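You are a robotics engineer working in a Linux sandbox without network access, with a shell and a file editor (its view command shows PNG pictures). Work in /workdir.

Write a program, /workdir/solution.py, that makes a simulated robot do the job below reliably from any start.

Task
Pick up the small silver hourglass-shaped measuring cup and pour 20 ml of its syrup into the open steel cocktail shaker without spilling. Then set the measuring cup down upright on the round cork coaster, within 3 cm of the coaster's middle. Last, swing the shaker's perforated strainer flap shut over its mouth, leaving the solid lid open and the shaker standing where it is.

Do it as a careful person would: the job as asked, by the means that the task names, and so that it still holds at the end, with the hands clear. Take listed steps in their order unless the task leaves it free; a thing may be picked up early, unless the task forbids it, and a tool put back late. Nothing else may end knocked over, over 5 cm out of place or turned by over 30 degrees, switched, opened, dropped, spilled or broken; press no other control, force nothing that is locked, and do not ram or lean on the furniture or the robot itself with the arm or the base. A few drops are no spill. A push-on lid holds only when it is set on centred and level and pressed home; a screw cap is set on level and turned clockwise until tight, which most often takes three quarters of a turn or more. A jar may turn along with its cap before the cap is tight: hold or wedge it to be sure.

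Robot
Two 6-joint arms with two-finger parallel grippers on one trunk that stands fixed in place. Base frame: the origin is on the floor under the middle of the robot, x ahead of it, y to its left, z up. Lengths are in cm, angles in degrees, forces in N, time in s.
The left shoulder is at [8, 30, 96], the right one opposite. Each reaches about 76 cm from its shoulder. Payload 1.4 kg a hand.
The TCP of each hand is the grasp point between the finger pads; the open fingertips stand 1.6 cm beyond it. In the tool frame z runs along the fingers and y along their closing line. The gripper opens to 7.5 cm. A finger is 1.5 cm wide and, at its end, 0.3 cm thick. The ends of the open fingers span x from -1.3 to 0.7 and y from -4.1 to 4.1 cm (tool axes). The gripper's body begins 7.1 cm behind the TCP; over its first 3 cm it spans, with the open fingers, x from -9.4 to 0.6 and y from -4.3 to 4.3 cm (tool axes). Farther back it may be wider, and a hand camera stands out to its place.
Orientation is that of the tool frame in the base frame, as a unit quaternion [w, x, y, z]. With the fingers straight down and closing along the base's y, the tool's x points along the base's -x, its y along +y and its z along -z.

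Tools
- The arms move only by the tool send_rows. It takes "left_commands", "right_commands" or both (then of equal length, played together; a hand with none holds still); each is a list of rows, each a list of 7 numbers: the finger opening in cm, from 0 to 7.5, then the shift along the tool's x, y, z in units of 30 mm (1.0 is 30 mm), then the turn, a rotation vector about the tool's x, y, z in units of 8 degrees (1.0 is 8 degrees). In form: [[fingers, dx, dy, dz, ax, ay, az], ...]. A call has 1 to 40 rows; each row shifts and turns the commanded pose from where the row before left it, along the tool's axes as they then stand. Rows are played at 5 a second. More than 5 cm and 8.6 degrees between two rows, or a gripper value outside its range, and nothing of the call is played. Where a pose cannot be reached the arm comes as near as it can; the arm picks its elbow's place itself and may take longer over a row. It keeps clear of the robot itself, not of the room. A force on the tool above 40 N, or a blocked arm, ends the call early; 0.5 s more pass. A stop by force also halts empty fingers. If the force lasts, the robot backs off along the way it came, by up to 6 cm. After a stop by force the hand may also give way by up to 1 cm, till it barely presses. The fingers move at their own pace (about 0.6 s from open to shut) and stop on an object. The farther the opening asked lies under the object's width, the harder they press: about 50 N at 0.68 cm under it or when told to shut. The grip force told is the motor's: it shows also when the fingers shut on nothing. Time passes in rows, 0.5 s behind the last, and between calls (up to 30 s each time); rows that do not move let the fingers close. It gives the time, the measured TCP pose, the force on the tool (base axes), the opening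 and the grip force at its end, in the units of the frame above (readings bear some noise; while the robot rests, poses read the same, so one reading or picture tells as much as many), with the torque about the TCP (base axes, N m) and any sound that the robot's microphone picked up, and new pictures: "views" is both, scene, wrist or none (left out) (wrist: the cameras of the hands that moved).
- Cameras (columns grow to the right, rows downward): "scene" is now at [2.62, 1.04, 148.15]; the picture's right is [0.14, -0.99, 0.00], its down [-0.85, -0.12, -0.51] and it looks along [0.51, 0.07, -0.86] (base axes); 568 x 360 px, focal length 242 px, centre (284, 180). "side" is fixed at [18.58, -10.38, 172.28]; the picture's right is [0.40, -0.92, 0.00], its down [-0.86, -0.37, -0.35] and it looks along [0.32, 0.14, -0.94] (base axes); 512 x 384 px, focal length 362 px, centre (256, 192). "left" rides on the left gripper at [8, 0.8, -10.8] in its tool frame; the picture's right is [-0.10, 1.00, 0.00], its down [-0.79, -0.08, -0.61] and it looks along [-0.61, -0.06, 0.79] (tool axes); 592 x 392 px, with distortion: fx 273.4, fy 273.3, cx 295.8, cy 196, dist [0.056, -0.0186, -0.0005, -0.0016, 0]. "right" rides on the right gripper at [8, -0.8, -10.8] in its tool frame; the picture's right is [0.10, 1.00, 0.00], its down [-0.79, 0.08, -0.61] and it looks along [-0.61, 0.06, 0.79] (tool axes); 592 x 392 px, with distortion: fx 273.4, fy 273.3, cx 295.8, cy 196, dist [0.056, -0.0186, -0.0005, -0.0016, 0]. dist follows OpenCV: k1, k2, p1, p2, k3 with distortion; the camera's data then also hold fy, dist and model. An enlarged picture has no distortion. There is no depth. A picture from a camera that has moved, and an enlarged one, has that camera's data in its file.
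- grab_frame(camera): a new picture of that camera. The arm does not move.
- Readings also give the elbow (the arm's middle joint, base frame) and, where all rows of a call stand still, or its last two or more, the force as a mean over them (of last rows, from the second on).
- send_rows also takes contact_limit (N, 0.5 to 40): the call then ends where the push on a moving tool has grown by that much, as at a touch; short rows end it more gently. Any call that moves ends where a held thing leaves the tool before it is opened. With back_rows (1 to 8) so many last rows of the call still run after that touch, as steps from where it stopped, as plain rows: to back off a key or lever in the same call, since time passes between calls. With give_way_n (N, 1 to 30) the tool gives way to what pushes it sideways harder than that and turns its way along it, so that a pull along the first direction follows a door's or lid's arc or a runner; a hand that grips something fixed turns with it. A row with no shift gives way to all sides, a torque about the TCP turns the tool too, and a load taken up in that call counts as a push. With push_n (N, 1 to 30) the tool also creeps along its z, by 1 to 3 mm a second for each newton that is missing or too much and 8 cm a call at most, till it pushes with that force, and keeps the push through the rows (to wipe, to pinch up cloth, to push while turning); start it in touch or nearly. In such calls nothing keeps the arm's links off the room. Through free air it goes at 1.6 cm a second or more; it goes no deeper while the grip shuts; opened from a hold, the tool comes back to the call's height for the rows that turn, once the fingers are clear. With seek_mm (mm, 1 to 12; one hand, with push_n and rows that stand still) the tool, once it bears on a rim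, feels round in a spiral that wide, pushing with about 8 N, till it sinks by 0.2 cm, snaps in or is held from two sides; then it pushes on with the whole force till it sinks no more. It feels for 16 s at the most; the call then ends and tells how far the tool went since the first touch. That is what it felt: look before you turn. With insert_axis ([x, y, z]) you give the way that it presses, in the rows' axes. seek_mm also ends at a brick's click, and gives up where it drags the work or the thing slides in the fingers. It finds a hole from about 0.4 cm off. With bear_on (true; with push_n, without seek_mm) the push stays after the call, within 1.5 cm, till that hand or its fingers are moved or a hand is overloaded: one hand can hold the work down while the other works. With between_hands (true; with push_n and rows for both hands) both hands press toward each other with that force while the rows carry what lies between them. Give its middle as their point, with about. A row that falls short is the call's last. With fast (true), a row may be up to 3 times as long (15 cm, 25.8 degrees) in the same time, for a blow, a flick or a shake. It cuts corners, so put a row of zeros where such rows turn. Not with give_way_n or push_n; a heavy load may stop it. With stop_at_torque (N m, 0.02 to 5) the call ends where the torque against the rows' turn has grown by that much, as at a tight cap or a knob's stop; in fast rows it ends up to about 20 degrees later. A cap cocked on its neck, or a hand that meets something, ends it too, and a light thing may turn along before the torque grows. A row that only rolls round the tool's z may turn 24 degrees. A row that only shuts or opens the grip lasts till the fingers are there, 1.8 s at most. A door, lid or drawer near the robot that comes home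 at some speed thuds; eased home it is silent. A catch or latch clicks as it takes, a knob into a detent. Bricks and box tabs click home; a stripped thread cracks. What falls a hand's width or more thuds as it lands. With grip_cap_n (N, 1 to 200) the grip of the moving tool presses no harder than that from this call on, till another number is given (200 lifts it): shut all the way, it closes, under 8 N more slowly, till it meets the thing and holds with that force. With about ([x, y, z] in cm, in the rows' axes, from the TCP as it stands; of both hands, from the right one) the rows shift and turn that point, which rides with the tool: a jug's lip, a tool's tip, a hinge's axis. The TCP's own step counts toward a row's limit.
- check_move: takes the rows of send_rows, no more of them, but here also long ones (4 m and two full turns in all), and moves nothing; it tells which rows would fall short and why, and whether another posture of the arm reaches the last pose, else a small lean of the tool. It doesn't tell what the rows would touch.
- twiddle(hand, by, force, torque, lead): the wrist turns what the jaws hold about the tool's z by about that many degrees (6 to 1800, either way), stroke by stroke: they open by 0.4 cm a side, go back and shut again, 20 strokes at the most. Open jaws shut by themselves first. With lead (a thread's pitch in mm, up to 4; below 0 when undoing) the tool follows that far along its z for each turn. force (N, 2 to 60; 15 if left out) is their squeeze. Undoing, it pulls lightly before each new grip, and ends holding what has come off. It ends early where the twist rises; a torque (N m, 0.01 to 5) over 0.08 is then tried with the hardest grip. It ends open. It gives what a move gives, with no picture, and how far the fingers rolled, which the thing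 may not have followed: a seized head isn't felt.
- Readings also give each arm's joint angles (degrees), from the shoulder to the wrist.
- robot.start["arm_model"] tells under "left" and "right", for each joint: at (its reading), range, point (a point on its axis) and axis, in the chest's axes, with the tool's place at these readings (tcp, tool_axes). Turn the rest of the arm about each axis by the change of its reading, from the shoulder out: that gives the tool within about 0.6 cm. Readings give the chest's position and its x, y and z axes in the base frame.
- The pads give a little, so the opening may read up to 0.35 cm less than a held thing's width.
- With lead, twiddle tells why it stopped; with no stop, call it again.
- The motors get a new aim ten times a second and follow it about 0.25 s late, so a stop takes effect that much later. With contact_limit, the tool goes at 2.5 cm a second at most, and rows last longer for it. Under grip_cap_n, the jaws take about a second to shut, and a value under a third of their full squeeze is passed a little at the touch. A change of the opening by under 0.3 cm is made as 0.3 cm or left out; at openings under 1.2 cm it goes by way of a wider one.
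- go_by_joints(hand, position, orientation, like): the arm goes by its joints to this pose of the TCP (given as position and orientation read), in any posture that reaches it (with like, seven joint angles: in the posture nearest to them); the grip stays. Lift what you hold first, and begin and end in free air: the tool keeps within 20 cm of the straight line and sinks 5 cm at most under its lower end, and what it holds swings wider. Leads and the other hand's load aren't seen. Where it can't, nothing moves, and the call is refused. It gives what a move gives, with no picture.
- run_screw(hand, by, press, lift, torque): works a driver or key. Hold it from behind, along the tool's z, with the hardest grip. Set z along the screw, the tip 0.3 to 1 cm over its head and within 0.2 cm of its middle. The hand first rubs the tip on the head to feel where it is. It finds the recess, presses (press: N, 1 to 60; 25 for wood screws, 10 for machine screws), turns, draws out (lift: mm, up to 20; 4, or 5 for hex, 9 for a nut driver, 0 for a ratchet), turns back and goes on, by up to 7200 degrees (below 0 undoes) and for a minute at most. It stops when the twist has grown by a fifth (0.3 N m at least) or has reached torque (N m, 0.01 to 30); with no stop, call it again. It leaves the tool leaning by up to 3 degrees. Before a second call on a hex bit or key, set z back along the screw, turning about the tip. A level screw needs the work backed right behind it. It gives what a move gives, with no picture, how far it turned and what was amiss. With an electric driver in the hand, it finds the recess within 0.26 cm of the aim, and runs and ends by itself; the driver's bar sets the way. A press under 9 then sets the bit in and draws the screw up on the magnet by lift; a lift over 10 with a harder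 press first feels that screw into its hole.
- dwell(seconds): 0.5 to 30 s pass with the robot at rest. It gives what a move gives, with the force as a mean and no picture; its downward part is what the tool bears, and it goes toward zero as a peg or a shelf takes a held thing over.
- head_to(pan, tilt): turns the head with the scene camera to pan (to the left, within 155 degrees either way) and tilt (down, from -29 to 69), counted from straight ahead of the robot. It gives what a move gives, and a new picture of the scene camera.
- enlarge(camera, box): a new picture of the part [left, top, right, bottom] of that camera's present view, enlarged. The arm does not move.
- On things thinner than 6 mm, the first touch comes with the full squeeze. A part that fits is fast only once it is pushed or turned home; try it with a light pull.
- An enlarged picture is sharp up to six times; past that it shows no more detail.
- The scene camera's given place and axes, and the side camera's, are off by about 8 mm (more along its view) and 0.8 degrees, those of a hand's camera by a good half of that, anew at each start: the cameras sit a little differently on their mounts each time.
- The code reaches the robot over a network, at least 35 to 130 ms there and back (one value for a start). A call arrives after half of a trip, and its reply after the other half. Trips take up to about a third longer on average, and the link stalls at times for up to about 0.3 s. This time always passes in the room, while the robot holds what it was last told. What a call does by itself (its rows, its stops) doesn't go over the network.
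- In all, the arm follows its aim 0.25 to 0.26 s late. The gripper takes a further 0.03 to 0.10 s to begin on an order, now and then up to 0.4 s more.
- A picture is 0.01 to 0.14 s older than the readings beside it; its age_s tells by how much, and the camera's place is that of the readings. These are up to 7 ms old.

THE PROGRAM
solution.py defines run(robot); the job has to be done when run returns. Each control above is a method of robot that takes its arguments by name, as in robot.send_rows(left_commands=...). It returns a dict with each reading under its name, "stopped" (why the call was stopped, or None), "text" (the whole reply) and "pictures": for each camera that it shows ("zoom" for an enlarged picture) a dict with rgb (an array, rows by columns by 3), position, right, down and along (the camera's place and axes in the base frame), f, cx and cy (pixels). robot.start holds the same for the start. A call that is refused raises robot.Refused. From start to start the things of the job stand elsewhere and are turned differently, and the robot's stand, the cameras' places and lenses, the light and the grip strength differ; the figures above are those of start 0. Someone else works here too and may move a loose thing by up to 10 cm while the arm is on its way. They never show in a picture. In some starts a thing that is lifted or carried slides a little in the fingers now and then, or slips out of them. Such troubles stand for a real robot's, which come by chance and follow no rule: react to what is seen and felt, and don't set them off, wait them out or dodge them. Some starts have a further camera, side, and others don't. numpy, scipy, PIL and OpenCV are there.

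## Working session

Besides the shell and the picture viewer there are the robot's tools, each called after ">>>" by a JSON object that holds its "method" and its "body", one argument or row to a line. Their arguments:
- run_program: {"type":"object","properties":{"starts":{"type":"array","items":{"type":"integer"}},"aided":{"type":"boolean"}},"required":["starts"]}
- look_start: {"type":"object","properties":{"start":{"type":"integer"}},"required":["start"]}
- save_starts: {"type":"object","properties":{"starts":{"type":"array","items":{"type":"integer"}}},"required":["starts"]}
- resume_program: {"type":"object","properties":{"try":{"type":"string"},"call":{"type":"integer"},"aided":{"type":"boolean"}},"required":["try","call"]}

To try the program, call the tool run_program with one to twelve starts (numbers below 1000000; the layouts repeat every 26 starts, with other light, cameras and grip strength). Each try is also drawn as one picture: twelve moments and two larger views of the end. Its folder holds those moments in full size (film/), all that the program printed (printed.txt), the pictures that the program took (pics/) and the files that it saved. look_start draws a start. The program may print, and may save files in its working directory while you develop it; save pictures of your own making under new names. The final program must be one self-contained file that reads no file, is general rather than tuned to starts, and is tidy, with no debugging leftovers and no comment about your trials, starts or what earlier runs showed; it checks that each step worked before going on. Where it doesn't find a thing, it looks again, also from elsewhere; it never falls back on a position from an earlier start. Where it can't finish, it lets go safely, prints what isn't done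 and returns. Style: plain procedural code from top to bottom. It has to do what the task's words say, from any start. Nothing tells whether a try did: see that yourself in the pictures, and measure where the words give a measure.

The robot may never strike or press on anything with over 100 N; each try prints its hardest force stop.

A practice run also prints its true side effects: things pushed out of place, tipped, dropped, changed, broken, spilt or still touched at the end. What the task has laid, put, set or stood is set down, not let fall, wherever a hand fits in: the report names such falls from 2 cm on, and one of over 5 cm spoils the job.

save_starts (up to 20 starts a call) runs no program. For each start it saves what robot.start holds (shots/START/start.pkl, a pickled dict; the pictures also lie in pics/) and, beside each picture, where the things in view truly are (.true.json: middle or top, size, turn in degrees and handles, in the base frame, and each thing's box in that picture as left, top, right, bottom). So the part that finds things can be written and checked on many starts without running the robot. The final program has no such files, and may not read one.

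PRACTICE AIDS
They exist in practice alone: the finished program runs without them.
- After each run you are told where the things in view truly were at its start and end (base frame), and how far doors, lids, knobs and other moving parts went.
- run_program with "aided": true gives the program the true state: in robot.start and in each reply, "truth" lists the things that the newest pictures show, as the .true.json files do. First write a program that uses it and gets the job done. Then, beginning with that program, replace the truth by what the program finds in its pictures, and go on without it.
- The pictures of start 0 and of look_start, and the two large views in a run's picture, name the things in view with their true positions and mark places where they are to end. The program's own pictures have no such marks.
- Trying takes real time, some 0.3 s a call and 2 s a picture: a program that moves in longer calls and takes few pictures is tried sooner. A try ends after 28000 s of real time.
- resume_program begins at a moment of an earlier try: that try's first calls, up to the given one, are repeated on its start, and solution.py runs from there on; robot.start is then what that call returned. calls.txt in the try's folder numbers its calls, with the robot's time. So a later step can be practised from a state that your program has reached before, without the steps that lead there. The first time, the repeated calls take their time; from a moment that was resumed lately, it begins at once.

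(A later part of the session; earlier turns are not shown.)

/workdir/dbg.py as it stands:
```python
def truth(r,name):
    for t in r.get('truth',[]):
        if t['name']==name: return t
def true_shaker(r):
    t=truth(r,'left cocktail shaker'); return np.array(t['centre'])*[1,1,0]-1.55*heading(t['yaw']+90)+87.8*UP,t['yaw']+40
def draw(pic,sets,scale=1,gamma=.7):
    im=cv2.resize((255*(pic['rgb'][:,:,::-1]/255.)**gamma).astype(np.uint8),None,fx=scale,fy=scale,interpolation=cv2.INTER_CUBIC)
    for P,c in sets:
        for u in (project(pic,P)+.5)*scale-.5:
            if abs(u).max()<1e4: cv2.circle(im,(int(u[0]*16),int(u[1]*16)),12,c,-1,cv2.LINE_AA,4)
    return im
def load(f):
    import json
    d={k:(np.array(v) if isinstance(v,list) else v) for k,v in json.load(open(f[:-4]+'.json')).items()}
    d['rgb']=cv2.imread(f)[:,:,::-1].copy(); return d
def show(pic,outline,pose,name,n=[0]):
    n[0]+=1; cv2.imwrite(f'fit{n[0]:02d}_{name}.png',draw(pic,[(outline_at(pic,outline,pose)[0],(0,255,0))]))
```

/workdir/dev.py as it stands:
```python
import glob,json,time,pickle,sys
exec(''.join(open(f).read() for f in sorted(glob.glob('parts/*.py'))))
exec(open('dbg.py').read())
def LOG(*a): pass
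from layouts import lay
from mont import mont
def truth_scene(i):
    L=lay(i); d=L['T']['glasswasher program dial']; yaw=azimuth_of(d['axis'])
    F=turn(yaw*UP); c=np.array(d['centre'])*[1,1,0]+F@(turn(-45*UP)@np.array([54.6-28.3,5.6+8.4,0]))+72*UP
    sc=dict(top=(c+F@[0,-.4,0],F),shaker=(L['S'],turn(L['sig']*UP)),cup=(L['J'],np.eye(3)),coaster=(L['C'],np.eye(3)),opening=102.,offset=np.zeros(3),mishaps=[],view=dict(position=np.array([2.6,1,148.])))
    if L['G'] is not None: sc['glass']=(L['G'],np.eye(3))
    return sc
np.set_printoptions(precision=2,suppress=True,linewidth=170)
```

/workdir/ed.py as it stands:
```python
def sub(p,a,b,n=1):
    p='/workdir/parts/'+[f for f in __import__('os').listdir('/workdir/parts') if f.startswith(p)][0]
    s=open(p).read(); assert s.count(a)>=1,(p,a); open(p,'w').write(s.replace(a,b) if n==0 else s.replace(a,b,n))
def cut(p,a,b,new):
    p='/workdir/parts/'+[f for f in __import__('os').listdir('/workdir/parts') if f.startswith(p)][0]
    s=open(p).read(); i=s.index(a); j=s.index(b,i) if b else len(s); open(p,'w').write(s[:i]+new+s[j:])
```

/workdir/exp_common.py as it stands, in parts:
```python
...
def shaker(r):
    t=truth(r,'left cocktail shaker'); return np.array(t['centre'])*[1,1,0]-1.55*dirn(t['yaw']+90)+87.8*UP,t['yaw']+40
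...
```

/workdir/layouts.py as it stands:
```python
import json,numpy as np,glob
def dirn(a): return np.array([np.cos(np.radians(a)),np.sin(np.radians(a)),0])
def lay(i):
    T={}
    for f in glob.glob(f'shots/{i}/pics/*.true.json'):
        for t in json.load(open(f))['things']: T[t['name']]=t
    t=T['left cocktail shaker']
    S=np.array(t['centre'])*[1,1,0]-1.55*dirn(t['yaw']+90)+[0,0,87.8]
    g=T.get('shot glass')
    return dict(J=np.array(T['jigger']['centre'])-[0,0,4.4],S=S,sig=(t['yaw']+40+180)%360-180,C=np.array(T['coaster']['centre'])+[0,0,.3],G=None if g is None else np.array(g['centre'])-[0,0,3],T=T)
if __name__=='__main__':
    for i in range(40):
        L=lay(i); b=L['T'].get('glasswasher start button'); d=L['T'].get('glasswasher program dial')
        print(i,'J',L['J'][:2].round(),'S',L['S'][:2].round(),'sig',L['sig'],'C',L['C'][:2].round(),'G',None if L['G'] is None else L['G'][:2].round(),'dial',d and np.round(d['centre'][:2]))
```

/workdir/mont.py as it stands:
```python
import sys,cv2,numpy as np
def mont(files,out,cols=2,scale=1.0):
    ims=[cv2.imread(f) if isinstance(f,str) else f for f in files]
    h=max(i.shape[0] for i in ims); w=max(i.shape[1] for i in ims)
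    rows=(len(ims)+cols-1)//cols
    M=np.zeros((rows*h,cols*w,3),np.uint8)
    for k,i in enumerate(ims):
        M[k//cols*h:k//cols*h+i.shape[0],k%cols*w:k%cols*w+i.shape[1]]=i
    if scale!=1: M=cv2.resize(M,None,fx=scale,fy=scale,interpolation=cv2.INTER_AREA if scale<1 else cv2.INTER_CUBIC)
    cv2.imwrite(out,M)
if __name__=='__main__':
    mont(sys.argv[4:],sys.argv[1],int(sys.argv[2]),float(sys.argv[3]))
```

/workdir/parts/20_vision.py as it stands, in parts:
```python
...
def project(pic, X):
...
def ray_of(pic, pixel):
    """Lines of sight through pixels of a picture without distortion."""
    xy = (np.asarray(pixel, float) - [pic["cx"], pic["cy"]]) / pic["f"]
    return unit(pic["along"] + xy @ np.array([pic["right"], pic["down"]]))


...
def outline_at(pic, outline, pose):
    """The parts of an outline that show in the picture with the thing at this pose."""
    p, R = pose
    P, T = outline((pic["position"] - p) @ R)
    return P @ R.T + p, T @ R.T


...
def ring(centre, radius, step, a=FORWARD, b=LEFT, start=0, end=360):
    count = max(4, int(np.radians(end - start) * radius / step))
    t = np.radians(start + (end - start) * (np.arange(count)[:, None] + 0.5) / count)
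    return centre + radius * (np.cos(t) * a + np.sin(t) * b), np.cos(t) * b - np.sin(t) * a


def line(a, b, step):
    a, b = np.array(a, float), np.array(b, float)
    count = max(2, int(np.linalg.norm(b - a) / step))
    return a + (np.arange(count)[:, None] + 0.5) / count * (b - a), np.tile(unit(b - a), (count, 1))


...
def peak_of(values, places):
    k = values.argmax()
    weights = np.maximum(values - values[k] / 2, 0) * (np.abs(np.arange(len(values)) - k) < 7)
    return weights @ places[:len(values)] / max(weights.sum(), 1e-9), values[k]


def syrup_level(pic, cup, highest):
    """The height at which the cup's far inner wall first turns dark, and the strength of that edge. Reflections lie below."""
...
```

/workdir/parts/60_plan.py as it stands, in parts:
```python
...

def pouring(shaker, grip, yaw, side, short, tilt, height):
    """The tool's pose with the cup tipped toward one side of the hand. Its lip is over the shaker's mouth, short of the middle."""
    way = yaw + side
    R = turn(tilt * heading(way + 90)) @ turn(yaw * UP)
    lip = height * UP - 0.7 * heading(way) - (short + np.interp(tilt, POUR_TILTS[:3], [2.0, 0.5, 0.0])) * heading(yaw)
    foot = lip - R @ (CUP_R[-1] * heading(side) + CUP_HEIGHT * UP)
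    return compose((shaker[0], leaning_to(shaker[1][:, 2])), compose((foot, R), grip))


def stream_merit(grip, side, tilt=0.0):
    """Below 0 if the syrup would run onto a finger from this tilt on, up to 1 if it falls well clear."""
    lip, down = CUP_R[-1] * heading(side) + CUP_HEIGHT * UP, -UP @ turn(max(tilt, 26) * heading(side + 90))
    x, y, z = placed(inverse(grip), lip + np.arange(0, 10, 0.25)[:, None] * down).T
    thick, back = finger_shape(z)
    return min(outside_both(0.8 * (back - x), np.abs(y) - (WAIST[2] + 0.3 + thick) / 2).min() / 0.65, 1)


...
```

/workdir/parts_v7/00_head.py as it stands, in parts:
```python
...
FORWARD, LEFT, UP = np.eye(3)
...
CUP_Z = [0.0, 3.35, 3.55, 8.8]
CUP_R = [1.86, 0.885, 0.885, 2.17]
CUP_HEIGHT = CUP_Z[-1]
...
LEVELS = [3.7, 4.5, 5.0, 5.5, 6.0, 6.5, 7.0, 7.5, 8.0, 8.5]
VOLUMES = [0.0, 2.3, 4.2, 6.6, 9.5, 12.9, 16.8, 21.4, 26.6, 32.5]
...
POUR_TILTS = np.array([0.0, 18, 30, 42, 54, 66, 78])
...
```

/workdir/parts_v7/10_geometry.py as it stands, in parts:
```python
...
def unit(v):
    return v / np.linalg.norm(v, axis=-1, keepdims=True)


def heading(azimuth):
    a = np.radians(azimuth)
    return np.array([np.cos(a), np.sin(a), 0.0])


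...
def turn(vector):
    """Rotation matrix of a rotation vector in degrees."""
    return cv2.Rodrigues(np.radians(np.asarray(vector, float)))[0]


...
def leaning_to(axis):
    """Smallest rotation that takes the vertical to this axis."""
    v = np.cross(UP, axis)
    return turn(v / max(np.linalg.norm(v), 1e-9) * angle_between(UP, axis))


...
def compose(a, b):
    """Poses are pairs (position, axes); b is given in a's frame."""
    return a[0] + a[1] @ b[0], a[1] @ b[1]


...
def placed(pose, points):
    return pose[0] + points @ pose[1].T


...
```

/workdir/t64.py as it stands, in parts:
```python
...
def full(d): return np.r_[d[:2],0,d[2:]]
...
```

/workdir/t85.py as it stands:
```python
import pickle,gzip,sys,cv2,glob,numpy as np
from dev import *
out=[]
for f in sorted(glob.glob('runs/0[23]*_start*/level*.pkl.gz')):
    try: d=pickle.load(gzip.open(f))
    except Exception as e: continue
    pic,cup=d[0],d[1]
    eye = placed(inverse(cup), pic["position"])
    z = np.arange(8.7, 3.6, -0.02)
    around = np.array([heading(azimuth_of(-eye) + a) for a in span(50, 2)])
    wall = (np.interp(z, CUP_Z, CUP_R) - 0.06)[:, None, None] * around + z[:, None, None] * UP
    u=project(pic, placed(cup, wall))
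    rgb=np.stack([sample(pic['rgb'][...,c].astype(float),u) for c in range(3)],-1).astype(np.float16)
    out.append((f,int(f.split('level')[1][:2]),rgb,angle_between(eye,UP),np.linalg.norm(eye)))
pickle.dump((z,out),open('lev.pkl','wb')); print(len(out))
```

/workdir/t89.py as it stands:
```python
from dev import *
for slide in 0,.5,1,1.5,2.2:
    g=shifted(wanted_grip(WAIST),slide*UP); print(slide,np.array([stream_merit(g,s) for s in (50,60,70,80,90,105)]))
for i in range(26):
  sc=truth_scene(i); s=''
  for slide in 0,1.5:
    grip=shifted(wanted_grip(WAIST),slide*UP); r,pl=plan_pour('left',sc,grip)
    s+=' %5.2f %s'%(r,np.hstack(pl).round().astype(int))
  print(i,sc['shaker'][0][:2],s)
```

```bash
cd /workdir && awk '$1>=114 && $1<=143' runs/039_start28/log.txt | grep -v "survey\|stream" | sed 's/ F \[[^]]*\]//; s/ ff [0-9.]*//' | cut -c1-150; cat > t92.py <<'E'
import pickle,gzip,sys,cv2,numpy as np
ims=[pickle.load(gzip.open(f))[0]['rgb'][...,::-1] for f in sys.argv[1:]]
ims=[cv2.resize(i,(720,477),interpolation=cv2.INTER_CUBIC) for i in ims]
cv2.imwrite('v/a.png',np.vstack([np.hstack(ims[i:i+2]) for i in range(0,len(ims),2)]))
E
d=runs/039_start28; python3 t92.py $d/sight23.pkl.gz $d/grip24.pkl.gz $d/sight25.pkl.gz $d/grip26.pkl.gz
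```

```text
114 rows l 23 [69.8 10.9 89.6] lag [-0.3 -0.1 -0. ] lead [0. 0. 0.] w 3.55 q [ 10.  57.   0.  57.   4.  55. -21.] 
114    true cup [69.3, 10.7, 91.8] 5
114 grip [ 2.7  -0.3  -0.34] z[-0.89  0.03 -0.45] 0.69 lean [0.1  0.17] #19
114    true cup [69.3, 10.7, 91.8] 5
114 sight shaker [ 0.46 -0.42  0.6 ] 0.70 lean [0.07 1.22] #20
114 pour 0.49 [-48.83 -70.     1.    12.    11.    10.     9.    10.    11.    12.  ]
114 route 0.47 3 [65.88  1.23 92.97] z[ 0.59 -0.68 -0.44]
122 rows l 12 [65.6  1.3 91.1] lag [-0.3  0.1 -1.9] lead [0. 0. 0.] w 3.55 q [ 21.  52.   0.  63.   1.  64. -14.] 
122    true cup [65.1, 1.7, 93.0] 7
122 grip [ 2.67 -0.29 -0.33] z[-0.89  0.03 -0.45] 0.74 lean [2.03 0.44] #21
124 rows l 8 [67.6  1.9 92.7] lag [-0.2  0.1 -0.1] lead [0. 0. 0.] w 3.55 q [ 23.  55.   0.  53.  10.  75. -28.] 
124    true cup [67.0, 1.7, 94.7] 20
124 grip [ 2.76 -0.2  -0.52] z[-0.94  0.02 -0.35] 0.77 lean [ -4.02 -19.42] #22
124    true cup [67.0, 1.7, 94.7] 20
124 sight shaker [-0.56  0.38  0.25] 0.59 lean [0.75 0.59] #23
128 rows l 4 [66.8  2.  91.4] lag [-0.4 -0.1 -1.8] lead [0. 0. 0.] w 3.55 q [ 23.  51.   0.  66.  -2.  72. -27.] 
129 rows l 3 [67.1  2.2 92.6] lag [-0.4 -0.  -2.1] lead [0.3 0.1 1.5] w 3.55 q [ 22.  50.   0.  66.  -3.  71. -26.] 
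130 rows l 2 [67.2  2.1 93. ] lag [-0.3  0.  -2. ] lead [0.4 0.  1.8] w 3.55 q [ 22.  50.   0.  67.  -5.  71. -26.] 
130 tilt 18.00 18.02
134 rows l 18 [68.7  3.5 94.1] lag [-0.1  0.1 -0.8] lead [0.4 0.  1.8] w 3.55 q [ 25.  50.   0.  66.  -3.  83. -45.] 
134    true cup [67.4, 2.9, 95.5] 38
134 grip [ 2.79 -0.27 -0.53] z[-0.93  0.03 -0.36] 0.79 lean [-18.23 -30.2 ] #24
134    true cup [67.4, 2.9, 95.5] 38
134 sight shaker [ 0.33 -0.59  0.08] 0.61 lean [-0.53  0.95] #25
137 rows l 3 [68.9  2.9 94.9] lag [-0.2  0.2 -0.2] lead [0.4 0.  1.8] w 3.55 q [ 25.  50.   0.  64.  -2.  84. -45.] 
138 rows l 3 [68.8  2.8 93.5] lag [-0.2  0.2 -0.3] lead [ 0.3 -0.1  0.5] w 3.55 q [ 26.  52.   0.  63.  -1.  85. -45.] 
138 tilt 40 39.87
142 rows l 17 [69.3  3.6 96. ] lag [-0.2  0.2 -1.4] lead [ 0.3 -0.1  0.5] w 3.52 q [ 28.  51.   0.  60.   1.  97. -62.] 
142    true cup [67.9, 2.5, 96.9] 59
142 grip [ 2.75 -0.31 -0.53] z[-0.94  0.02 -0.35] 0.74 lean [-23.67 -43.62] #26
142    true cup [67.9, 2.4, 96.9] 59
142 sight shaker [-0.27  0.34  0.11] 0.68 lean [-0.21  0.17] #27
```

View /workdir/v/a.png

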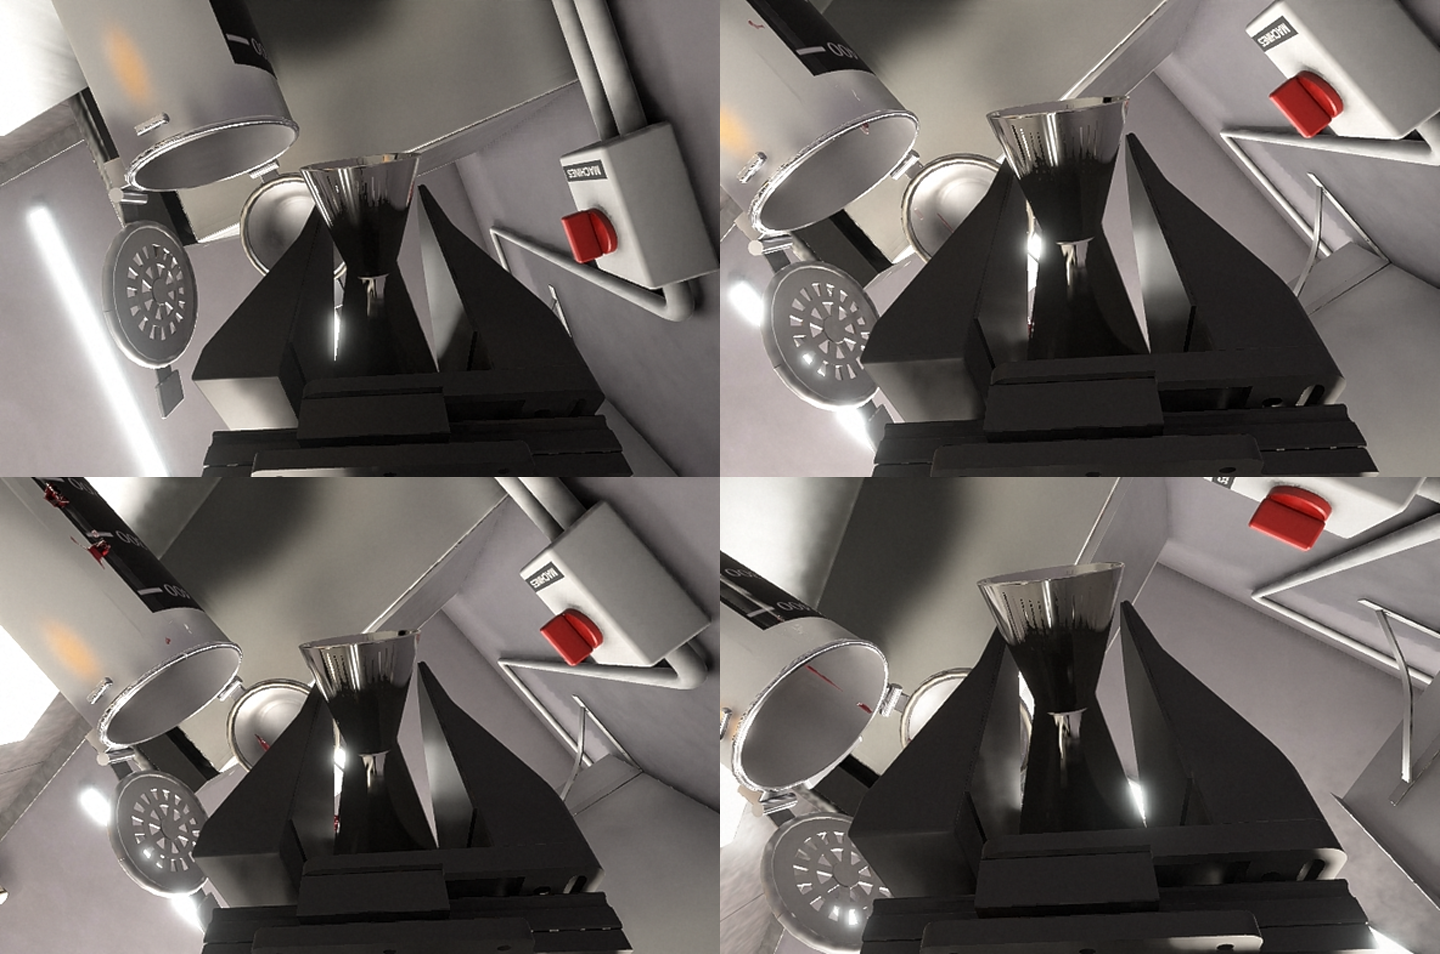

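```bash
cd /workdir && cat > t93.py <<'E'
from dev import *
import gzip,re
ims=[np.full((560,400,3),255,np.uint8) for _ in range(3)]
K=35
for im in ims:
    for x in range(-6,6): cv2.line(im,(220+x*K,0),(220+x*K,560),(0,0,0) if x==0 else (210,210,210))
    for y in range(0,16): cv2.line(im,(0,30+y*K),(400,30+y*K),(0,0,0) if y%5==0 else (210,210,210))
rng=np.random.default_rng(1)
for d in sorted(sum((glob.glob('runs/%s_*'%a) for a in sys.argv[1:]),[])):
    if d.endswith('038_start27'): continue
    L=open(d+'/log.txt').read().split('\n'); col=tuple(int(c) for c in rng.integers(0,220,3))
    if d.endswith('039_start28'): col=(0,0,255)
    ks=[i for i,l in enumerate(L) if ' pour ' in l]
    if not ks: continue
    k=ks[0]; s=''
    for j,n in enumerate([int(l.split('#')[1]) for l in L[k:] if ' grip ' in l][2:5]):
        pic,pose,prior,tr,_=pickle.load(gzip.open(d+'/grip%02d.pkl.gz'%n))
        ax=pose[1][:,2]; down=unit(-UP+ax*ax[2]); lip=placed(pose,8.8*UP)+2.17*down; way=unit(ax*[1,1,0]); nrm=np.cross(UP,way)
        pts=[]
        for pic in pic,pickle.load(gzip.open(d+'/sight%02d.pkl.gz'%(n+1)))[0]:
            rgb=pic['rgb'].astype(float)+15
            red=(rgb[...,0]/rgb[...,1:].mean(2))/np.median(rgb[...,0]/rgb[...,1:].mean(2))>1.35
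            y,x=np.nonzero(red)
            if not len(x): continue
            r=ray_of(pic,np.stack([x,y],1).astype(float))
            P=pic['position']+r*(((lip-pic['position'])@nrm)/(r@nrm))[:,None]-lip
            a,h=P@way,-P[:,2]; ok=(abs(a)<6)&(h>-.5)&(h<15); pts+=list(zip(a[ok],h[ok]))
        for a,h in pts: cv2.circle(ims[j],(int(220+a*K),int(30+h*K)),1,col,-1)
        pts=np.array(pts).reshape(-1,2); m=(pts[:,1]>3)&(pts[:,1]<11)
        s+=' | %4d %5.1f'%(m.sum(),np.median(pts[m,0]) if m.any() else np.nan)
    print(d[5:],L[k].split('[')[1][:22],s)
cv2.imwrite('v/a.png',np.hstack(ims))
E
python3 t93.py 037 038 039
```

```text
037_start12 -40.14  60.    13.      |  586  -1.1 |    2  -1.0 |    1  -0.5
037_start16 -15.09  90.    16.      |  491  -1.1 |   16   0.1 |    0   nan
037_start18 -51.33  75.    12.      |  153  -0.7 |  499  -4.6 | 1319  -4.2
037_start4004 -25.73 -90.    14.      |   85  -1.3 |    0   nan |    5  -0.6
037_start4454 -11.14  90.    16.      |  421  -1.0 |  228  -0.0 |   33   0.2
037_start5 -10.33  90.    13.      |  293  -0.6 |  333   0.5 |    0   nan
037_start7 -24.88  90.    13.      |  393  -0.5 |  232   0.4 |  110   0.2
037_start8 -11.15  90.    16.      |   89  -1.0 |  153   0.2 |   25  -0.3
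038_start18 -70.81  75.     0.      |  102  -0.6 |   14  -0.8 |   21  -0.5
038_start32 -34.49  75.     1.      |  206  -0.6 |   68  -0.8 |   15   3.7
038_start37 10.95 90.    0.   18.   |    5  -0.6 |  182  -0.4 |  154  -0.3
038_start39 36.77 90.    1.   13.   |   64  -1.1 |   45  -1.1 |    0   nan
038_start45 42.34 90.    0.   18.   |   95  -0.9 |   55  -0.3 |   15  -0.4
038_start46  -6.75 -90.     0.      |  231  -0.5 |    0   nan |    0   nan
038_start47  6.05 90.    0.   14.   |  155  -0.5 |   40   0.2 |  109   0.2
038_start5 38.02 60.    0.   12.   |    0   nan |   37  -0.7 |    0   nan
038_start50  52.19 -90.     0.      |  255  -1.1 |    0   nan |    0   nan
039_start24  22.18 -80.     1.      |  695  -1.0 |  307  -1.0 |   70  -0.9
039_start26 -36.01 -70.     0.      |    0   nan |   12  -0.9 |   58  -1.2
039_start27 -13.39 -90.     1.      |    4  -1.0 |   82  -0.3 |    8  -0.3
039_start28 -48.83 -70.     1.      |   42  -1.3 |   65  -1.1 |   44  -0.7
039_start29 -25.23 -60.     0.      |  127  -1.0 |   51  -0.9 |    2  -0.8
039_start30 -49.25 -70.     0.      |   59  -1.6 |    0   nan |    0   nan
039_start35 -59.45 -60.     0.      |  131  -1.5 |    8  -1.3 |  231   0.4
039_start36 -23.87 -70.     0.      |   13  -0.8 |  103  -1.4 |   16  -0.6
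039_start40 -30.96  60.     0.      |  144  -0.8 |  119  -0.6 |  104  -0.2
039_start41 32.96 70.    0.   12.   |    6  -5.9 |   89  -1.3 |   25  -1.0
039_start47 15.85 60.    0.   12.   |    2  -0.8 |   26  -0.7 |    0   nan
039_start49  1.73 80.    1.   12.   |   52  -0.6 |   61   0.5 |   25  -0.5
```

View /workdir/v/a.png

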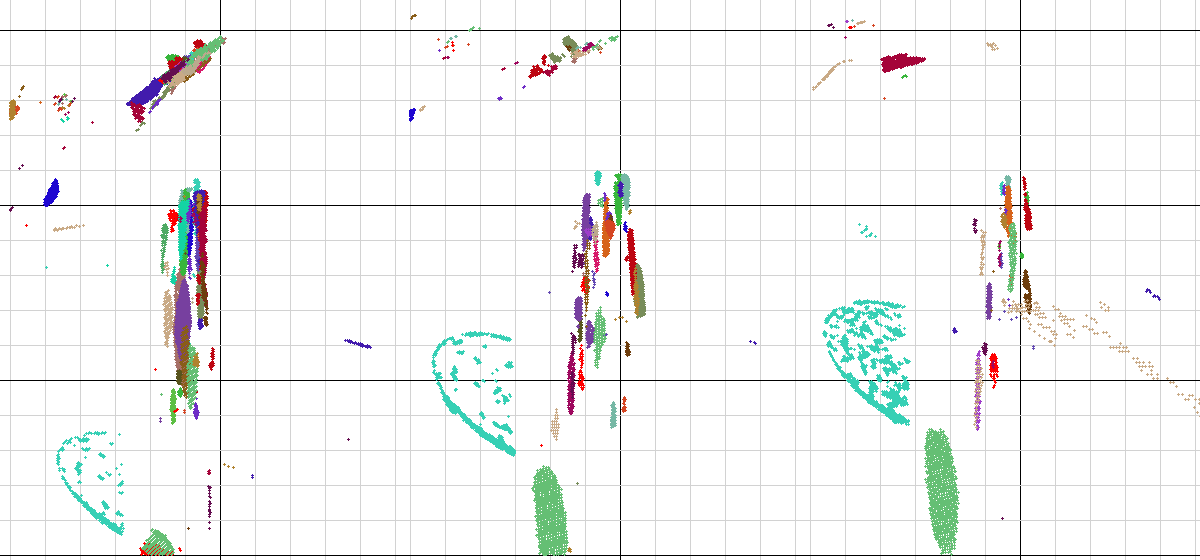

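```bash
cd /workdir && cat > e.py <<'E'
from ed import *
cut('60','def pouring(','def stream_merit(','''def pouring(shaker, grip, yaw, side, short, tilt, height):
    """The tool's pose with the cup tipped toward one side of the hand, over the shaker's mouth or short of its middle.

    The syrup clings to the cup's wall, most of all at first, and so falls a little behind the lip.
    """
    way = yaw + side
    R = turn(tilt * heading(way + 90)) @ turn(yaw * UP)
    ahead, short = np.interp(tilt, [40, 60], [0.7, 0.2]), short + np.interp(tilt, POUR_TILTS[:3], [2.0, 0.5, 0.0])
    lip = height * UP + ahead * heading(way) - short * heading(yaw)
    foot = lip - R @ (CUP_R[-1] * heading(side) + CUP_HEIGHT * UP)
    return compose((shaker[0], leaning_to(shaker[1][:, 2])), compose((foot, R), grip))


''')
E
python3 e.py; export OMP_NUM_THREADS=1; python3 t89.py | cut -c1-130 | tail -26;  awk '/ opening /{o=1} o' runs/039_start49/log.txt | grep -v "survey\|true cup" | sed 's/ ff [0-9.]*//; s/ w [0-9.]*//; s/ lead \[[^]]*\]//; s/ q \[.*//' | cut -c1-230 | head -50
```

```text
0 [66.28 12.37]   0.86 [-46 -70   0  14  13  12  11  11  11  12]  0.73 [-56 -50   0  12  11  10   9   9  10  10]
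1 [71.97  2.2 ]   0.38 [-13 -90   1  14  13  13  13  12  11  10]  0.11 [-23 -80   1  11  10  10   9   8   8   8]
2 [65.16 -2.76]   0.80 [-49 -70   0  12  11  10   9  10  11  12]  0.42 [-59 -60   1  12  11  10   9   8   9  10]
3 [57.4  5.4]   0.80 [ -6 -70   0  12  11  10   9  10  11  12]  0.74 [-16 -60   0  12  11  10   9   9  10  11]
4 [65.    8.82]   0.80 [-40 -70   0  12  11  10   9  10  11  12]  0.65 [-50 -50   0  12  11  10   9   8   9  10]
5 [44.1  14.87]   0.80 [18 70  0 12 11 10  9 10 11 12]  0.83 [28 50  0 12 11 10  9  8  9 10]
6 [63.58 -8.88]   0.77 [-44  80   1  12  11  10   9   8   9  10]  0.45 [-24  70   1  12  11  10   9   8   7   7]
7 [45.9   1.62]   0.80 [ 5 70  0 12 11 10  9 10 11 12]  0.83 [15 50  0 12 11 10  9  8  9 10]
8 [70.63  5.35]   0.55 [-11  80   0  18  17  16  15  14  13  12]  0.41 [-1 70  1 16 15 14 13 12 11 12]
9 [63.05  9.58]   0.80 [-60 -70   0  12  11  10   9  10  11  12]  0.81 [-70 -50   0  12  11  10   9   8   9  10]
10 [60.77 16.76]   0.80 [-34 -70   0  12  11  10   9  10  11  12]  0.82 [-44 -50   0  12  11  10   9   8   9  10]
11 [67.84  8.65]   0.71 [11 80  0 18 17 17 16 15 14 13]  0.45 [ 1 70  0 18 17 16 15 14 13 12]
12 [54.75 11.46]   0.71 [-51  70   0  13  12  11  10   9  10  11]  0.74 [-41  60   0  13  12  11  10   9   9  10]
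13 [69.5   1.53]   0.50 [-4 80  1 18 17 16 15 14 14 13]  0.06 [-4 70  1 17 16 15 14 13 12 12]
14 [63.03  8.78]   0.70 [-40  70   0  14  13  12  11  10   9  10]  0.69 [-20  60   0  15  14  13  12  11  10   9]
15 [64.62 12.03]   0.80 [33 70  0 12 11 10  9 10 11 12]  0.74 [33 50  0 12 11 10  9  8  9 10]
16 [75.05 11.85]   0.46 [-5 90  1 17 16 15 14 13 12 13]  0.11 [ 5 80  1 13 12 11 10 10 11 12]
17 [58.88  5.92]   0.78 [-44 -70   0  12  11  10   9  10  11  12]  0.83 [-44 -50   0  12  11  10   9   8   9  10]
18 [45.06 -4.12]   0.80 [-61  70   0  12  11  10   9  10  11  12]  0.83 [-51  50   0  12  11  10   9   8   9  10]
19 [56.9  13.64]   0.82 [42 80  0 18 17 17 16 15 14 13]  0.64 [42 60  0 18 17 16 15 14 13 12]
20 [71.86  9.83]   0.68 [-27 -80   0  18  17  16  15  14  13  13]  0.35 [-47 -70   1  14  13  12  11  11  11  12]
21 [46.15  2.72]   0.80 [26 70  0 12 11 10  9 10 11 12]  0.74 [26 50  0 12 11 10  9  9 10 10]
22 [51.47 -1.46]   0.80 [25 70  0 12 11 10  9 10 11 12]  0.77 [25 50  0 12 11 10  9  9 10 10]
23 [72.24  7.95]   0.62 [-8 80  0 15 14 13 12 11 12 12]  0.34 [ 2 70  1 12 11 10 10 10 11 11]
24 [70.08 -3.8 ]   0.26 [-38  90   1  12  11  10  10  10   9   8]  0.08 [-28  80   1  11  10   9   8   7   6   6]
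25 [57.26 15.04]   0.80 [-46 -70   0  12  11  10   9  10  11  12]  0.83 [-56 -50   0  12  11  10   9   8   9  10]
247 opening 102.00 0.56 lean [0.79 0.7 ] #46
254 rows l 6 [30.1 35.1 95.7] lag [ 0.1  0.1 -0.3] F [ 0.2 -0.8  0.4]
254 route 1.00 3 [59.5   2.98 87.13] z[ 0.78 -0.43 -0.45]
259 rows l 19 [59.7  3.2 87.7] lag [0.2 0.2 0.5] F [-4.4  2.  -0.7]
259 sight shaker [-0.11  0.05 -0.15] 0.61 lean [-0.13 -1.79] #47
259 push left 5.78 0.00 [-0.07  0.01  0.15  0.25  0.44  0.6   0.92  0.91  0.95  0.88  0.9   0.76  0.76] ['5035', '6145', '6245', '6355', '6355', '6455', '7455', '7455', '7455', '7455', '7455']
259 route 0.43 3 [76.08 13.69 99.63] z[ 0.87 -0.47 -0.12]
269 rows l 18 [ 76.1  13.9 100.2] lag [0.1 0.2 0.6] F [-6.7  0.4 -0.5]
270 rows l 3 [76.2 13.9 99.9] lag [0.2 0.4 0.7] F [-2.7  0.5 -0.6]
270 sight shaker [-0.21  0.79 -0.21] 0.27 lean [-0.48 -2.43] #48
275 rows l 11 [79.7 11.9 95.2] lag [0.1 0.3 0.5] F [1.9 1.2 0.3]
276 rows l 6 [79.2 11.1 94.1] lag [ 0.4  1.  -0.8] F [-5.7  3.3 -1.8]
278 rows l 3 [79.  10.4 94.7] lag [ 0.5  0.9 -1.2] F [ 5.2  0.  -2.2]
279 rows l 3 [78.7 10.2 95.1] lag [ 0.4  0.8 -1.4] F [ 7.5 -2.2 -1.8]
280 rows l 2 [78.7 10.2 95.5] lag [ 0.4  0.7 -1.3] F [ 5.2 -0.4 -1.6]
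282 rows l 8 [77.9  9.8 96.3] lag [ 0.5  0.9 -1. ] F [ 6.6 -0.9 -0.6]
283 rows l 2 [77.9  9.8 96.3] lag [ 0.6  1.  -0.7] F [ 7.6 -1.6 -0.5]
284 rows l 2 [77.9  9.7 96.3] lag [ 0.6  1.1 -0.4] F [-2.5  1.5 -1. ]
286 rows l 6 [76.1  9.2 96.2] lag [ 0.6  1.1 -0.8] F [ 0.3  1.1 -1.8]
288 rows l 8 [73.9  7.6 96.3] lag [ 0.4  0.2 -0.6] F [ 6.6 -3.3  0. ]
289 rows l 3 [74.   7.9 96.2] lag [ 0.3 -0.2 -0.6] F [ 8.2 -3.8 -0.1]
290 rows l 2 [74.   8.2 96.2] lag [ 0.2 -0.3 -0.6] F [10.8 -4.7  0.4]
292 rows l 6 [72.5  8.4 95.2] lag [ 0.3  0.4 -1. ] F [12.2 -3.7  0.2]
292 rows l 2 [72.5  7.9 95.5] lag [ 0.3  0.2 -1.1] F [ 9.1 -3.6  0. ]
294 rows l 5 [71.2  7.5 95.9] lag [ 0.3  0.2 -0.1] F [-7.8  3.8 -2.2]
295 rows l 3 [71.2  7.5 96.1] lag [0.2 0.2 0.8] F [ 3.4 -0.4  0.8]
296 rows l 3 [71.4  7.4 95.4] lag [0.3 0.1 0.9] F [ 8.2 -3.   0.8]
298 rows l 5 [70.3  7.  94.3] lag [0.3 0.2 0.7] F [-11.9   7.1  -0.9]
300 rows l 6 [69.2  6.8 91.3] lag [ 0.3  0.3 -1.1] F [ 7.7 -3.1 -1.3]
301 rows l 3 [69.2  6.7 92.7] lag [ 0.2  0.3 -1.1] F [ 3.3 -0.4 -1. ]
303 rows l 5 [68.6  6.5 91.5] lag [ 0.4  0.3 -0.9] F [ 8.8 -3.4 -0.7]
304 rows l 5 [68.   6.4 90.1] lag [ 0.3  0.3 -0.8] F [ 6.2 -2.8 -0.2]
306 rows l 5 [67.8  6.3 89.3] lag [ 0.4  0.2 -0.2] F [ 2.4 -0.6  0.3]
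307 rows l 2 [67.6  6.3 89. ] lag [ 0.3  0.2 -0.1] F [ 4.1 -2.3  0.8]
308 rows l 2 [67.6  6.3 88.9] lag [0.3 0.2 0.1] F [ 3.4 -2.1  0.6]
309 rows l 2 [67.6  6.3 88.8] lag [0.3 0.2 0.4] F [ 4.4 -2.1  0.4]
310 rows l 2 [67.6  6.3 88.9] lag [0.3 0.2 0.7] F [1.7 0.4 2.1]
310 rows l 2 [67.6  6.3 88.8] lag [0.3 0.2 0.9] F [0.1 0.6 2.2]
312 rows l 2 [67.7  6.2 88.7] lag [0.4 0.1 1.1] F [-0.8  1.   2. ]
312 rows l 2 [67.8  6.2 88.7] lag [0.5 0.1 1.4] F [0.6 0.6 2.5]
312 pressed [ 0.24  0.13  0.07  0.11  0.03 -0.06 -0.08]
313 rows l 2 [67.8  6.2 88.7] lag [0.5 0.1 0.5] F [-3.4  2.1  0.3]
317 rows l 14 [67.5  6.3 95.3] lag [ 0.2  0.2 -1.5] F [ 0.8 -0.1 -3. ]
317 route 0.82 4 [30. 35. 96.] z[ 0.44 -0.37 -0.82]
322 rows l 22 [30.4 35.2 96.1] lag [0.4 0.2 0.1] F [ 0.1 -1.1  2.1]
322 opening 1.00 0.31 lean [ 0.34 -1.6 ] #49
```

```bash
cd /workdir && export OMP_NUM_THREADS=1; sed -i "s#runs/0\[23\]\*_start#runs/0[3]*_start#" t85.py; python3 t85.py; cat > t94.py <<'E'
import pickle,cv2,numpy as np,sys
from dev import *
z0,out=pickle.load(open('lev.pkl','rb')); R={}
for f,n,rgb,ang,dist in out:
    if n>5: continue
    k=z0<=8.5
    z=z0[k]; shade=np.log(rgb[k].astype(float).mean(2)+10)
    d=np.median(shade[:-8]-shade[8:],1)
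    b,sb=peak_of(d[:np.argmax(d>0.17)+14],z[4:-4])
    R.setdefault(int(f.split('start')[1].split('/')[0]),[]).append((ang,dist,b,np.interp(b,LEVELS,VOLUMES),sb))
for s,v in sorted(R.items(),key=lambda kv:np.mean(kv[1],0)[0]): print('%5d L%2d'%(s,s%26),np.median(v,0),np.std(v,0)[3].round(2))
E
python3 t94.py; grep -n "def cup_outline" -A22 parts/20_vision.py
```

```text
285
   18 L18 [19.64 79.08  7.77 24.24  0.48] 0.3
    7 L 7 [20.92 81.34  7.84 24.93  0.49] 0.06
   47 L21 [21.25 80.93  7.8  24.57  0.62] 0.04
   28 L 2 [21.61 81.13  7.85 25.09  0.51] 0.1
 4116 L 8 [23.19 83.87  7.93 25.88  0.6 ] 0.24
    5 L 5 [23.35 82.47  7.88 25.37  0.65] 0.22
 4004 L 0 [23.38 82.43  7.92 25.82  0.53] 0.12
   26 L 0 [23.65 84.48  7.93 25.89  0.5 ] 0.05
    8 L 8 [23.82 84.67  7.82 24.77  0.64] 0.39
 4454 L 8 [24.23 83.04  7.84 24.95  0.69] 0.13
   29 L 3 [24.46 83.89  7.87 25.21  0.61] 0.26
   27 L 1 [25.47 84.66  7.83 24.78  0.72] 0.09
   16 L16 [25.49 84.26  7.82 24.78  0.67] 0.04
   40 L14 [26.48 83.89  7.84 24.94  0.59] 0.11
 3113 L19 [26.71 85.09  7.85 25.01  0.66] 0.16
   45 L19 [26.82 85.06  7.83 24.88  0.68] 0.05
   24 L24 [26.97 84.44  7.86 25.19  0.66] 0.06
   12 L12 [27.34 85.5   7.86 25.13  0.66] 0.28
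   50 L24 [27.57 86.94  7.85 25.06  0.64] 0.03
   35 L 9 [28.23 86.52  7.86 25.14  0.59] 0.06
   39 L13 [28.54 85.74  7.85 25.01  0.73] 0.02
   36 L10 [28.66 88.02  7.84 24.91  0.76] 0.02
   46 L20 [29.37 87.37  7.98 26.42  0.68] 0.03
   49 L23 [29.64 90.04  7.98 26.38  0.71] 0.06
   41 L15 [30.13 86.48  7.85 25.08  0.73] 0.02
   30 L 4 [30.57 88.34  7.85 25.    0.73] 0.03
   37 L11 [31.25 87.39  7.92 25.74  0.75] 0.42
   32 L 6 [33.17 93.34  8.01 26.67  0.72] 0.03
   17 L17 [34.78 91.69  7.87 25.29  0.66] 0.01
198:def cup_outline(eye, side_step=0.2):
199-    """The cup's frame has its origin in the middle of the foot."""
200-    parts = [ring(z * UP, r, step) for z, r, step in zip(CUP_Z, CUP_R, (0.1, 0.2, 0.2, 0.1))]
201-    parts += cone_sides(CUP_Z[0], CUP_R[0], CUP_Z[1], CUP_R[1], eye, side_step)
202-    parts += cone_sides(CUP_Z[2], CUP_R[2], CUP_Z[3], CUP_R[3], eye, side_step)
203-    return unhidden(parts, eye, inside_cup, 9)
204-
205-
206-def inside_cup(Q):
207-    return np.hypot(Q[..., 0], Q[..., 1]) < np.interp(Q[..., 2], CUP_Z, CUP_R, left=-1, right=-1) - 0.01
208-
209-
210-def flap_frame(azimuth, opening):
211-    """Hinge point, direction to the tab, outer normal and hinge axis of a flap, from the shaker's mouth."""
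212-    out, a = heading(azimuth), np.radians(opening)
213-    return HINGE_RADIUS * out, np.sin(a) * UP - np.cos(a) * out, np.cos(a) * UP + np.sin(a) * out, heading(azimuth + 90)
214-
215-
216-def flap_parts(azimuth, opening):
217-    """The outlines of a flap's disc and of its tab."""
218-    radius, lift, tab_lift, tab_half, tab_start = LID_SHAPE if azimuth else STRAINER_SHAPE
219-    hinge, up, normal, axis = flap_frame(azimuth, opening)
220-    corners = (tab_start, -1), (tab_start, 1), (9.4, 1), (9.4, -1)
```

```bash
cd /workdir && cat > t95.py <<'E'
import pickle,gzip,sys,cv2,numpy as np
from dev import *
ims=[]
for f in sys.argv[1:]:
    pic,pose,_,tr,_=pickle.load(gzip.open('runs/'+f+'/level03.pkl.gz'))
    u=project(pic,placed(pose,np.array([[0,0,6.0]])))[0]
    r=int(4.4*pic['f']/np.linalg.norm(pose[0]+8*UP-pic['position']))
    x,y=np.int32(u); k=400/(2*r)
    im=pic['rgb'][max(y-r,0):y+r,max(x-r,0):x+r,::-1]
    im=cv2.resize(im,(400,400),interpolation=cv2.INTER_CUBIC)
    im=np.uint8(255*(im/255.)**0.7)
    lv,_=syrup_level(pic,pose,8.5)
    for P,c in (outline_at(pic,cup_outline,pose)[0][::2],(0,255,0)),(placed(pose,ring(lv*UP,np.interp(lv,CUP_Z,CUP_R)-.06,.3)[0]),(255,128,0)):
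        for p in (project(pic,P)-[x-r,y-r]+.5)*k-.5: cv2.circle(im,tuple(np.int32(p.round())),1,c,-1)
    cv2.putText(im,f+' %.2f'%lv,(5,20),0,0.6,(0,0,255),1)
    ims.append(im); print(f,pose[0],tr['jigger']['centre'],pic['position'],pic['f'],np.linalg.norm(pose[0]-pic['position']))
cv2.imwrite('v/a.png',np.vstack([np.hstack(ims[i:i+3]) for i in range(0,len(ims),3)]))
E
python3 t95.py 038_start32 038_start46 039_start49 039_start41 039_start26 038_start18
```

```text
038_start32 [46.41 26.4  72.48] [45.7, 26.5, 76.4] [  2.38   1.54 150.94] 1282.4 93.34316552200704
038_start46 [42.31 14.62 72.14] [42.3, 15.4, 76.4] [  2.13   0.57 148.51] 1674.1 87.42869310301502
039_start49 [46.3   0.58 72.6 ] [46.0, 1.3, 76.4] [  2.42   0.2  151.27] 1276.1 90.08119854683994
039_start41 [45.04  8.2  72.1 ] [43.5, 9.8, 76.4] [  2.83   0.04 147.07] 1678.4 86.41444988214757
039_start26 [35.47  2.   72.4 ] [35.4, 2.0, 76.4] [  2.25   0.38 150.04] 1457.9 84.46743140407854
038_start18 [28.49  4.09 71.79] [27.9, 3.5, 76.4] [  2.48   0.58 146.46] 1297.4 79.1522202607097
```

View /workdir/v/a.png

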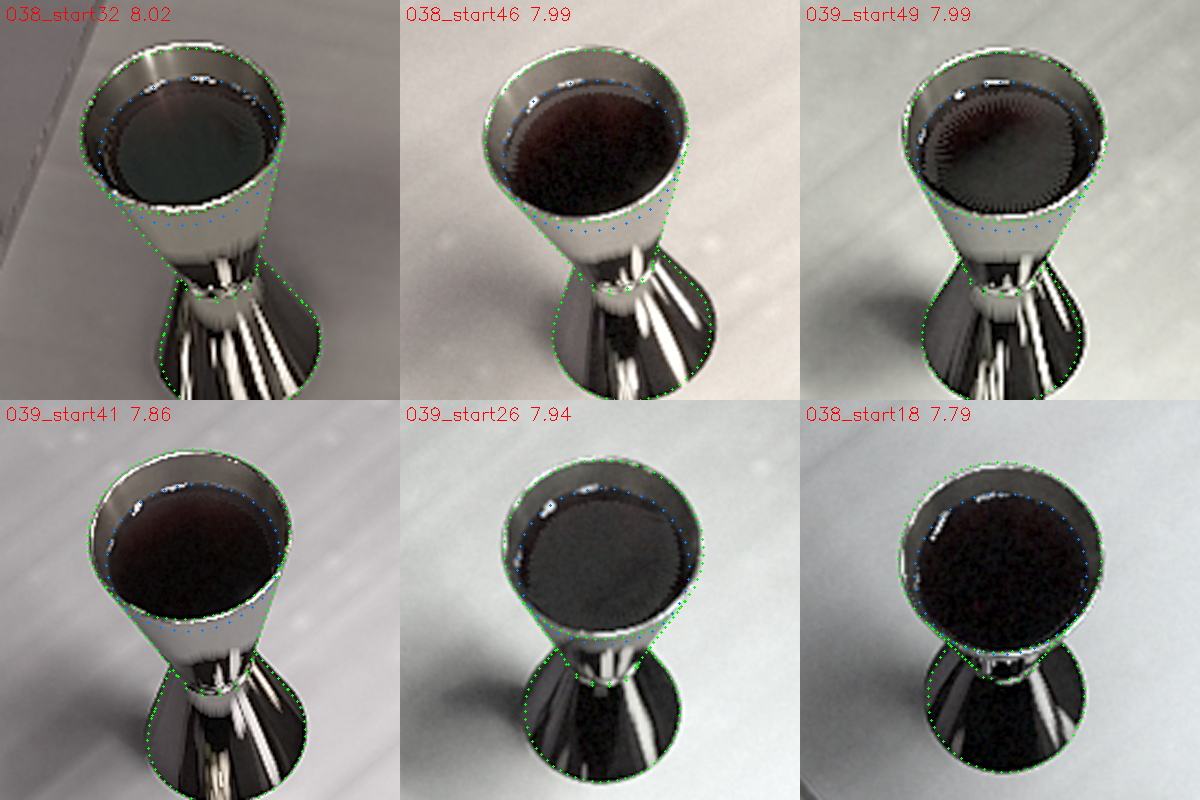

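```bash
cd /workdir && export OMP_NUM_THREADS=1; sed -i "s#np.arange(8.7, 3.6#np.arange(9.3, 3.6#; s#np.interp(z, CUP_Z, CUP_R) - 0.06#np.interp(z, [3.55,8.8,9.85], [.885,2.17,2.427]) - 0.06#; s#runs/0\[3\]\*_start#runs/0[23]*_start#" t85.py; python3 t85.py; cat > t94.py <<'E'
import pickle,cv2,numpy as np,sys
from dev import *
z,out=pickle.load(open('lev.pkl','rb')); R={}
for f,n,rgb,ang,dist in out:
    if n>5 or '024_start24' in f: continue
    shade=np.log(rgb.astype(float).mean(2)+10)
    d=np.median(shade[:-8]-shade[8:],1); zz=z[4:-4]
    k=zz<8.42; b,sb=peak_of(d[k][:np.argmax(d[k]>0.17)+14],zz[k])
    k=(zz>8.5)&(zz<9.05); r,sr=peak_of(d[k],zz[k])
    R.setdefault(int(f.split('start')[1].split('/')[0]),[]).append((ang,b,r,b-r+8.75,sr))
A=np.array([np.median(v,0) for v in R.values()]); print('mean',A.mean(0),'std',A.std(0).round(3),'range',A.min(0),A.max(0))
print(np.polyfit(A[:,0],A[:,3],1), np.polyfit(A[:,2],A[:,1],1), np.std(A[:,1]-np.polyval(np.polyfit(A[:,2],A[:,1],1),A[:,2])))
for s,v in sorted(R.items(),key=lambda kv:np.mean(kv[1],0)[0]):
    m=np.median(v,0)
    if abs(m[1]-7.85)>.06 or abs(m[3]-A[:,3].mean())>.05: print('%5d L%2d'%(s,s%26),m,np.std(v,0)[[1,3]].round(2))
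E
python3 t94.py
```

```text
708
mean [27.01  7.87  8.74  7.87  0.96] std [3.83 0.05 0.07 0.04 0.15] range [19.63  7.76  8.66  7.77  0.64] [35.36  8.01  8.89  7.93  1.26]
[0.01 7.69] [0.61 2.52] 0.02304062016807581
   18 L18 [19.63  7.76  8.67  7.84  1.16] [0.03 0.02]
 4555 L 5 [22.15  7.89  8.87  7.77  1.19] [0. 0.]
    2 L 2 [22.41  7.93  8.88  7.81  1.06] [0.01 0.01]
    0 L 0 [23.01  7.92  8.88  7.79  1.26] [0. 0.]
 4116 L 8 [23.21  7.92  8.86  7.81  1.25] [0.02 0.02]
 4004 L 0 [23.38  7.92  8.87  7.81  1.15] [0.01 0.01]
    3 L 3 [23.54  7.92  8.87  7.81  1.04] [0.01 0.01]
   26 L 0 [23.65  7.93  8.87  7.81  1.05] [0. 0.]
  211 L 3 [23.93  7.95  8.88  7.82  1.08] [0.03 0.02]
 4228 L16 [24.18  7.93  8.87  7.82  0.98] [0.04 0.02]
  131 L 1 [25.1   7.96  8.87  7.84  0.79] [0.07 0.02]
   46 L20 [29.37  7.98  8.86  7.87  0.64] [0. 0.]
   49 L23 [29.64  7.98  8.87  7.86  0.92] [0.01 0.01]
   37 L11 [31.25  7.92  8.79  7.88  0.97] [0.04 0.01]
   32 L 6 [33.17  8.01  8.89  7.87  0.85] [0. 0.]
  292 L 6 [33.47  7.99  8.85  7.89  0.74] [0.02 0.  ]
 4333 L17 [34.67  7.88  8.7   7.93  0.74] [0. 0.]
   17 L17 [34.78  7.87  8.69  7.92  0.74] [0.03 0.  ]
```

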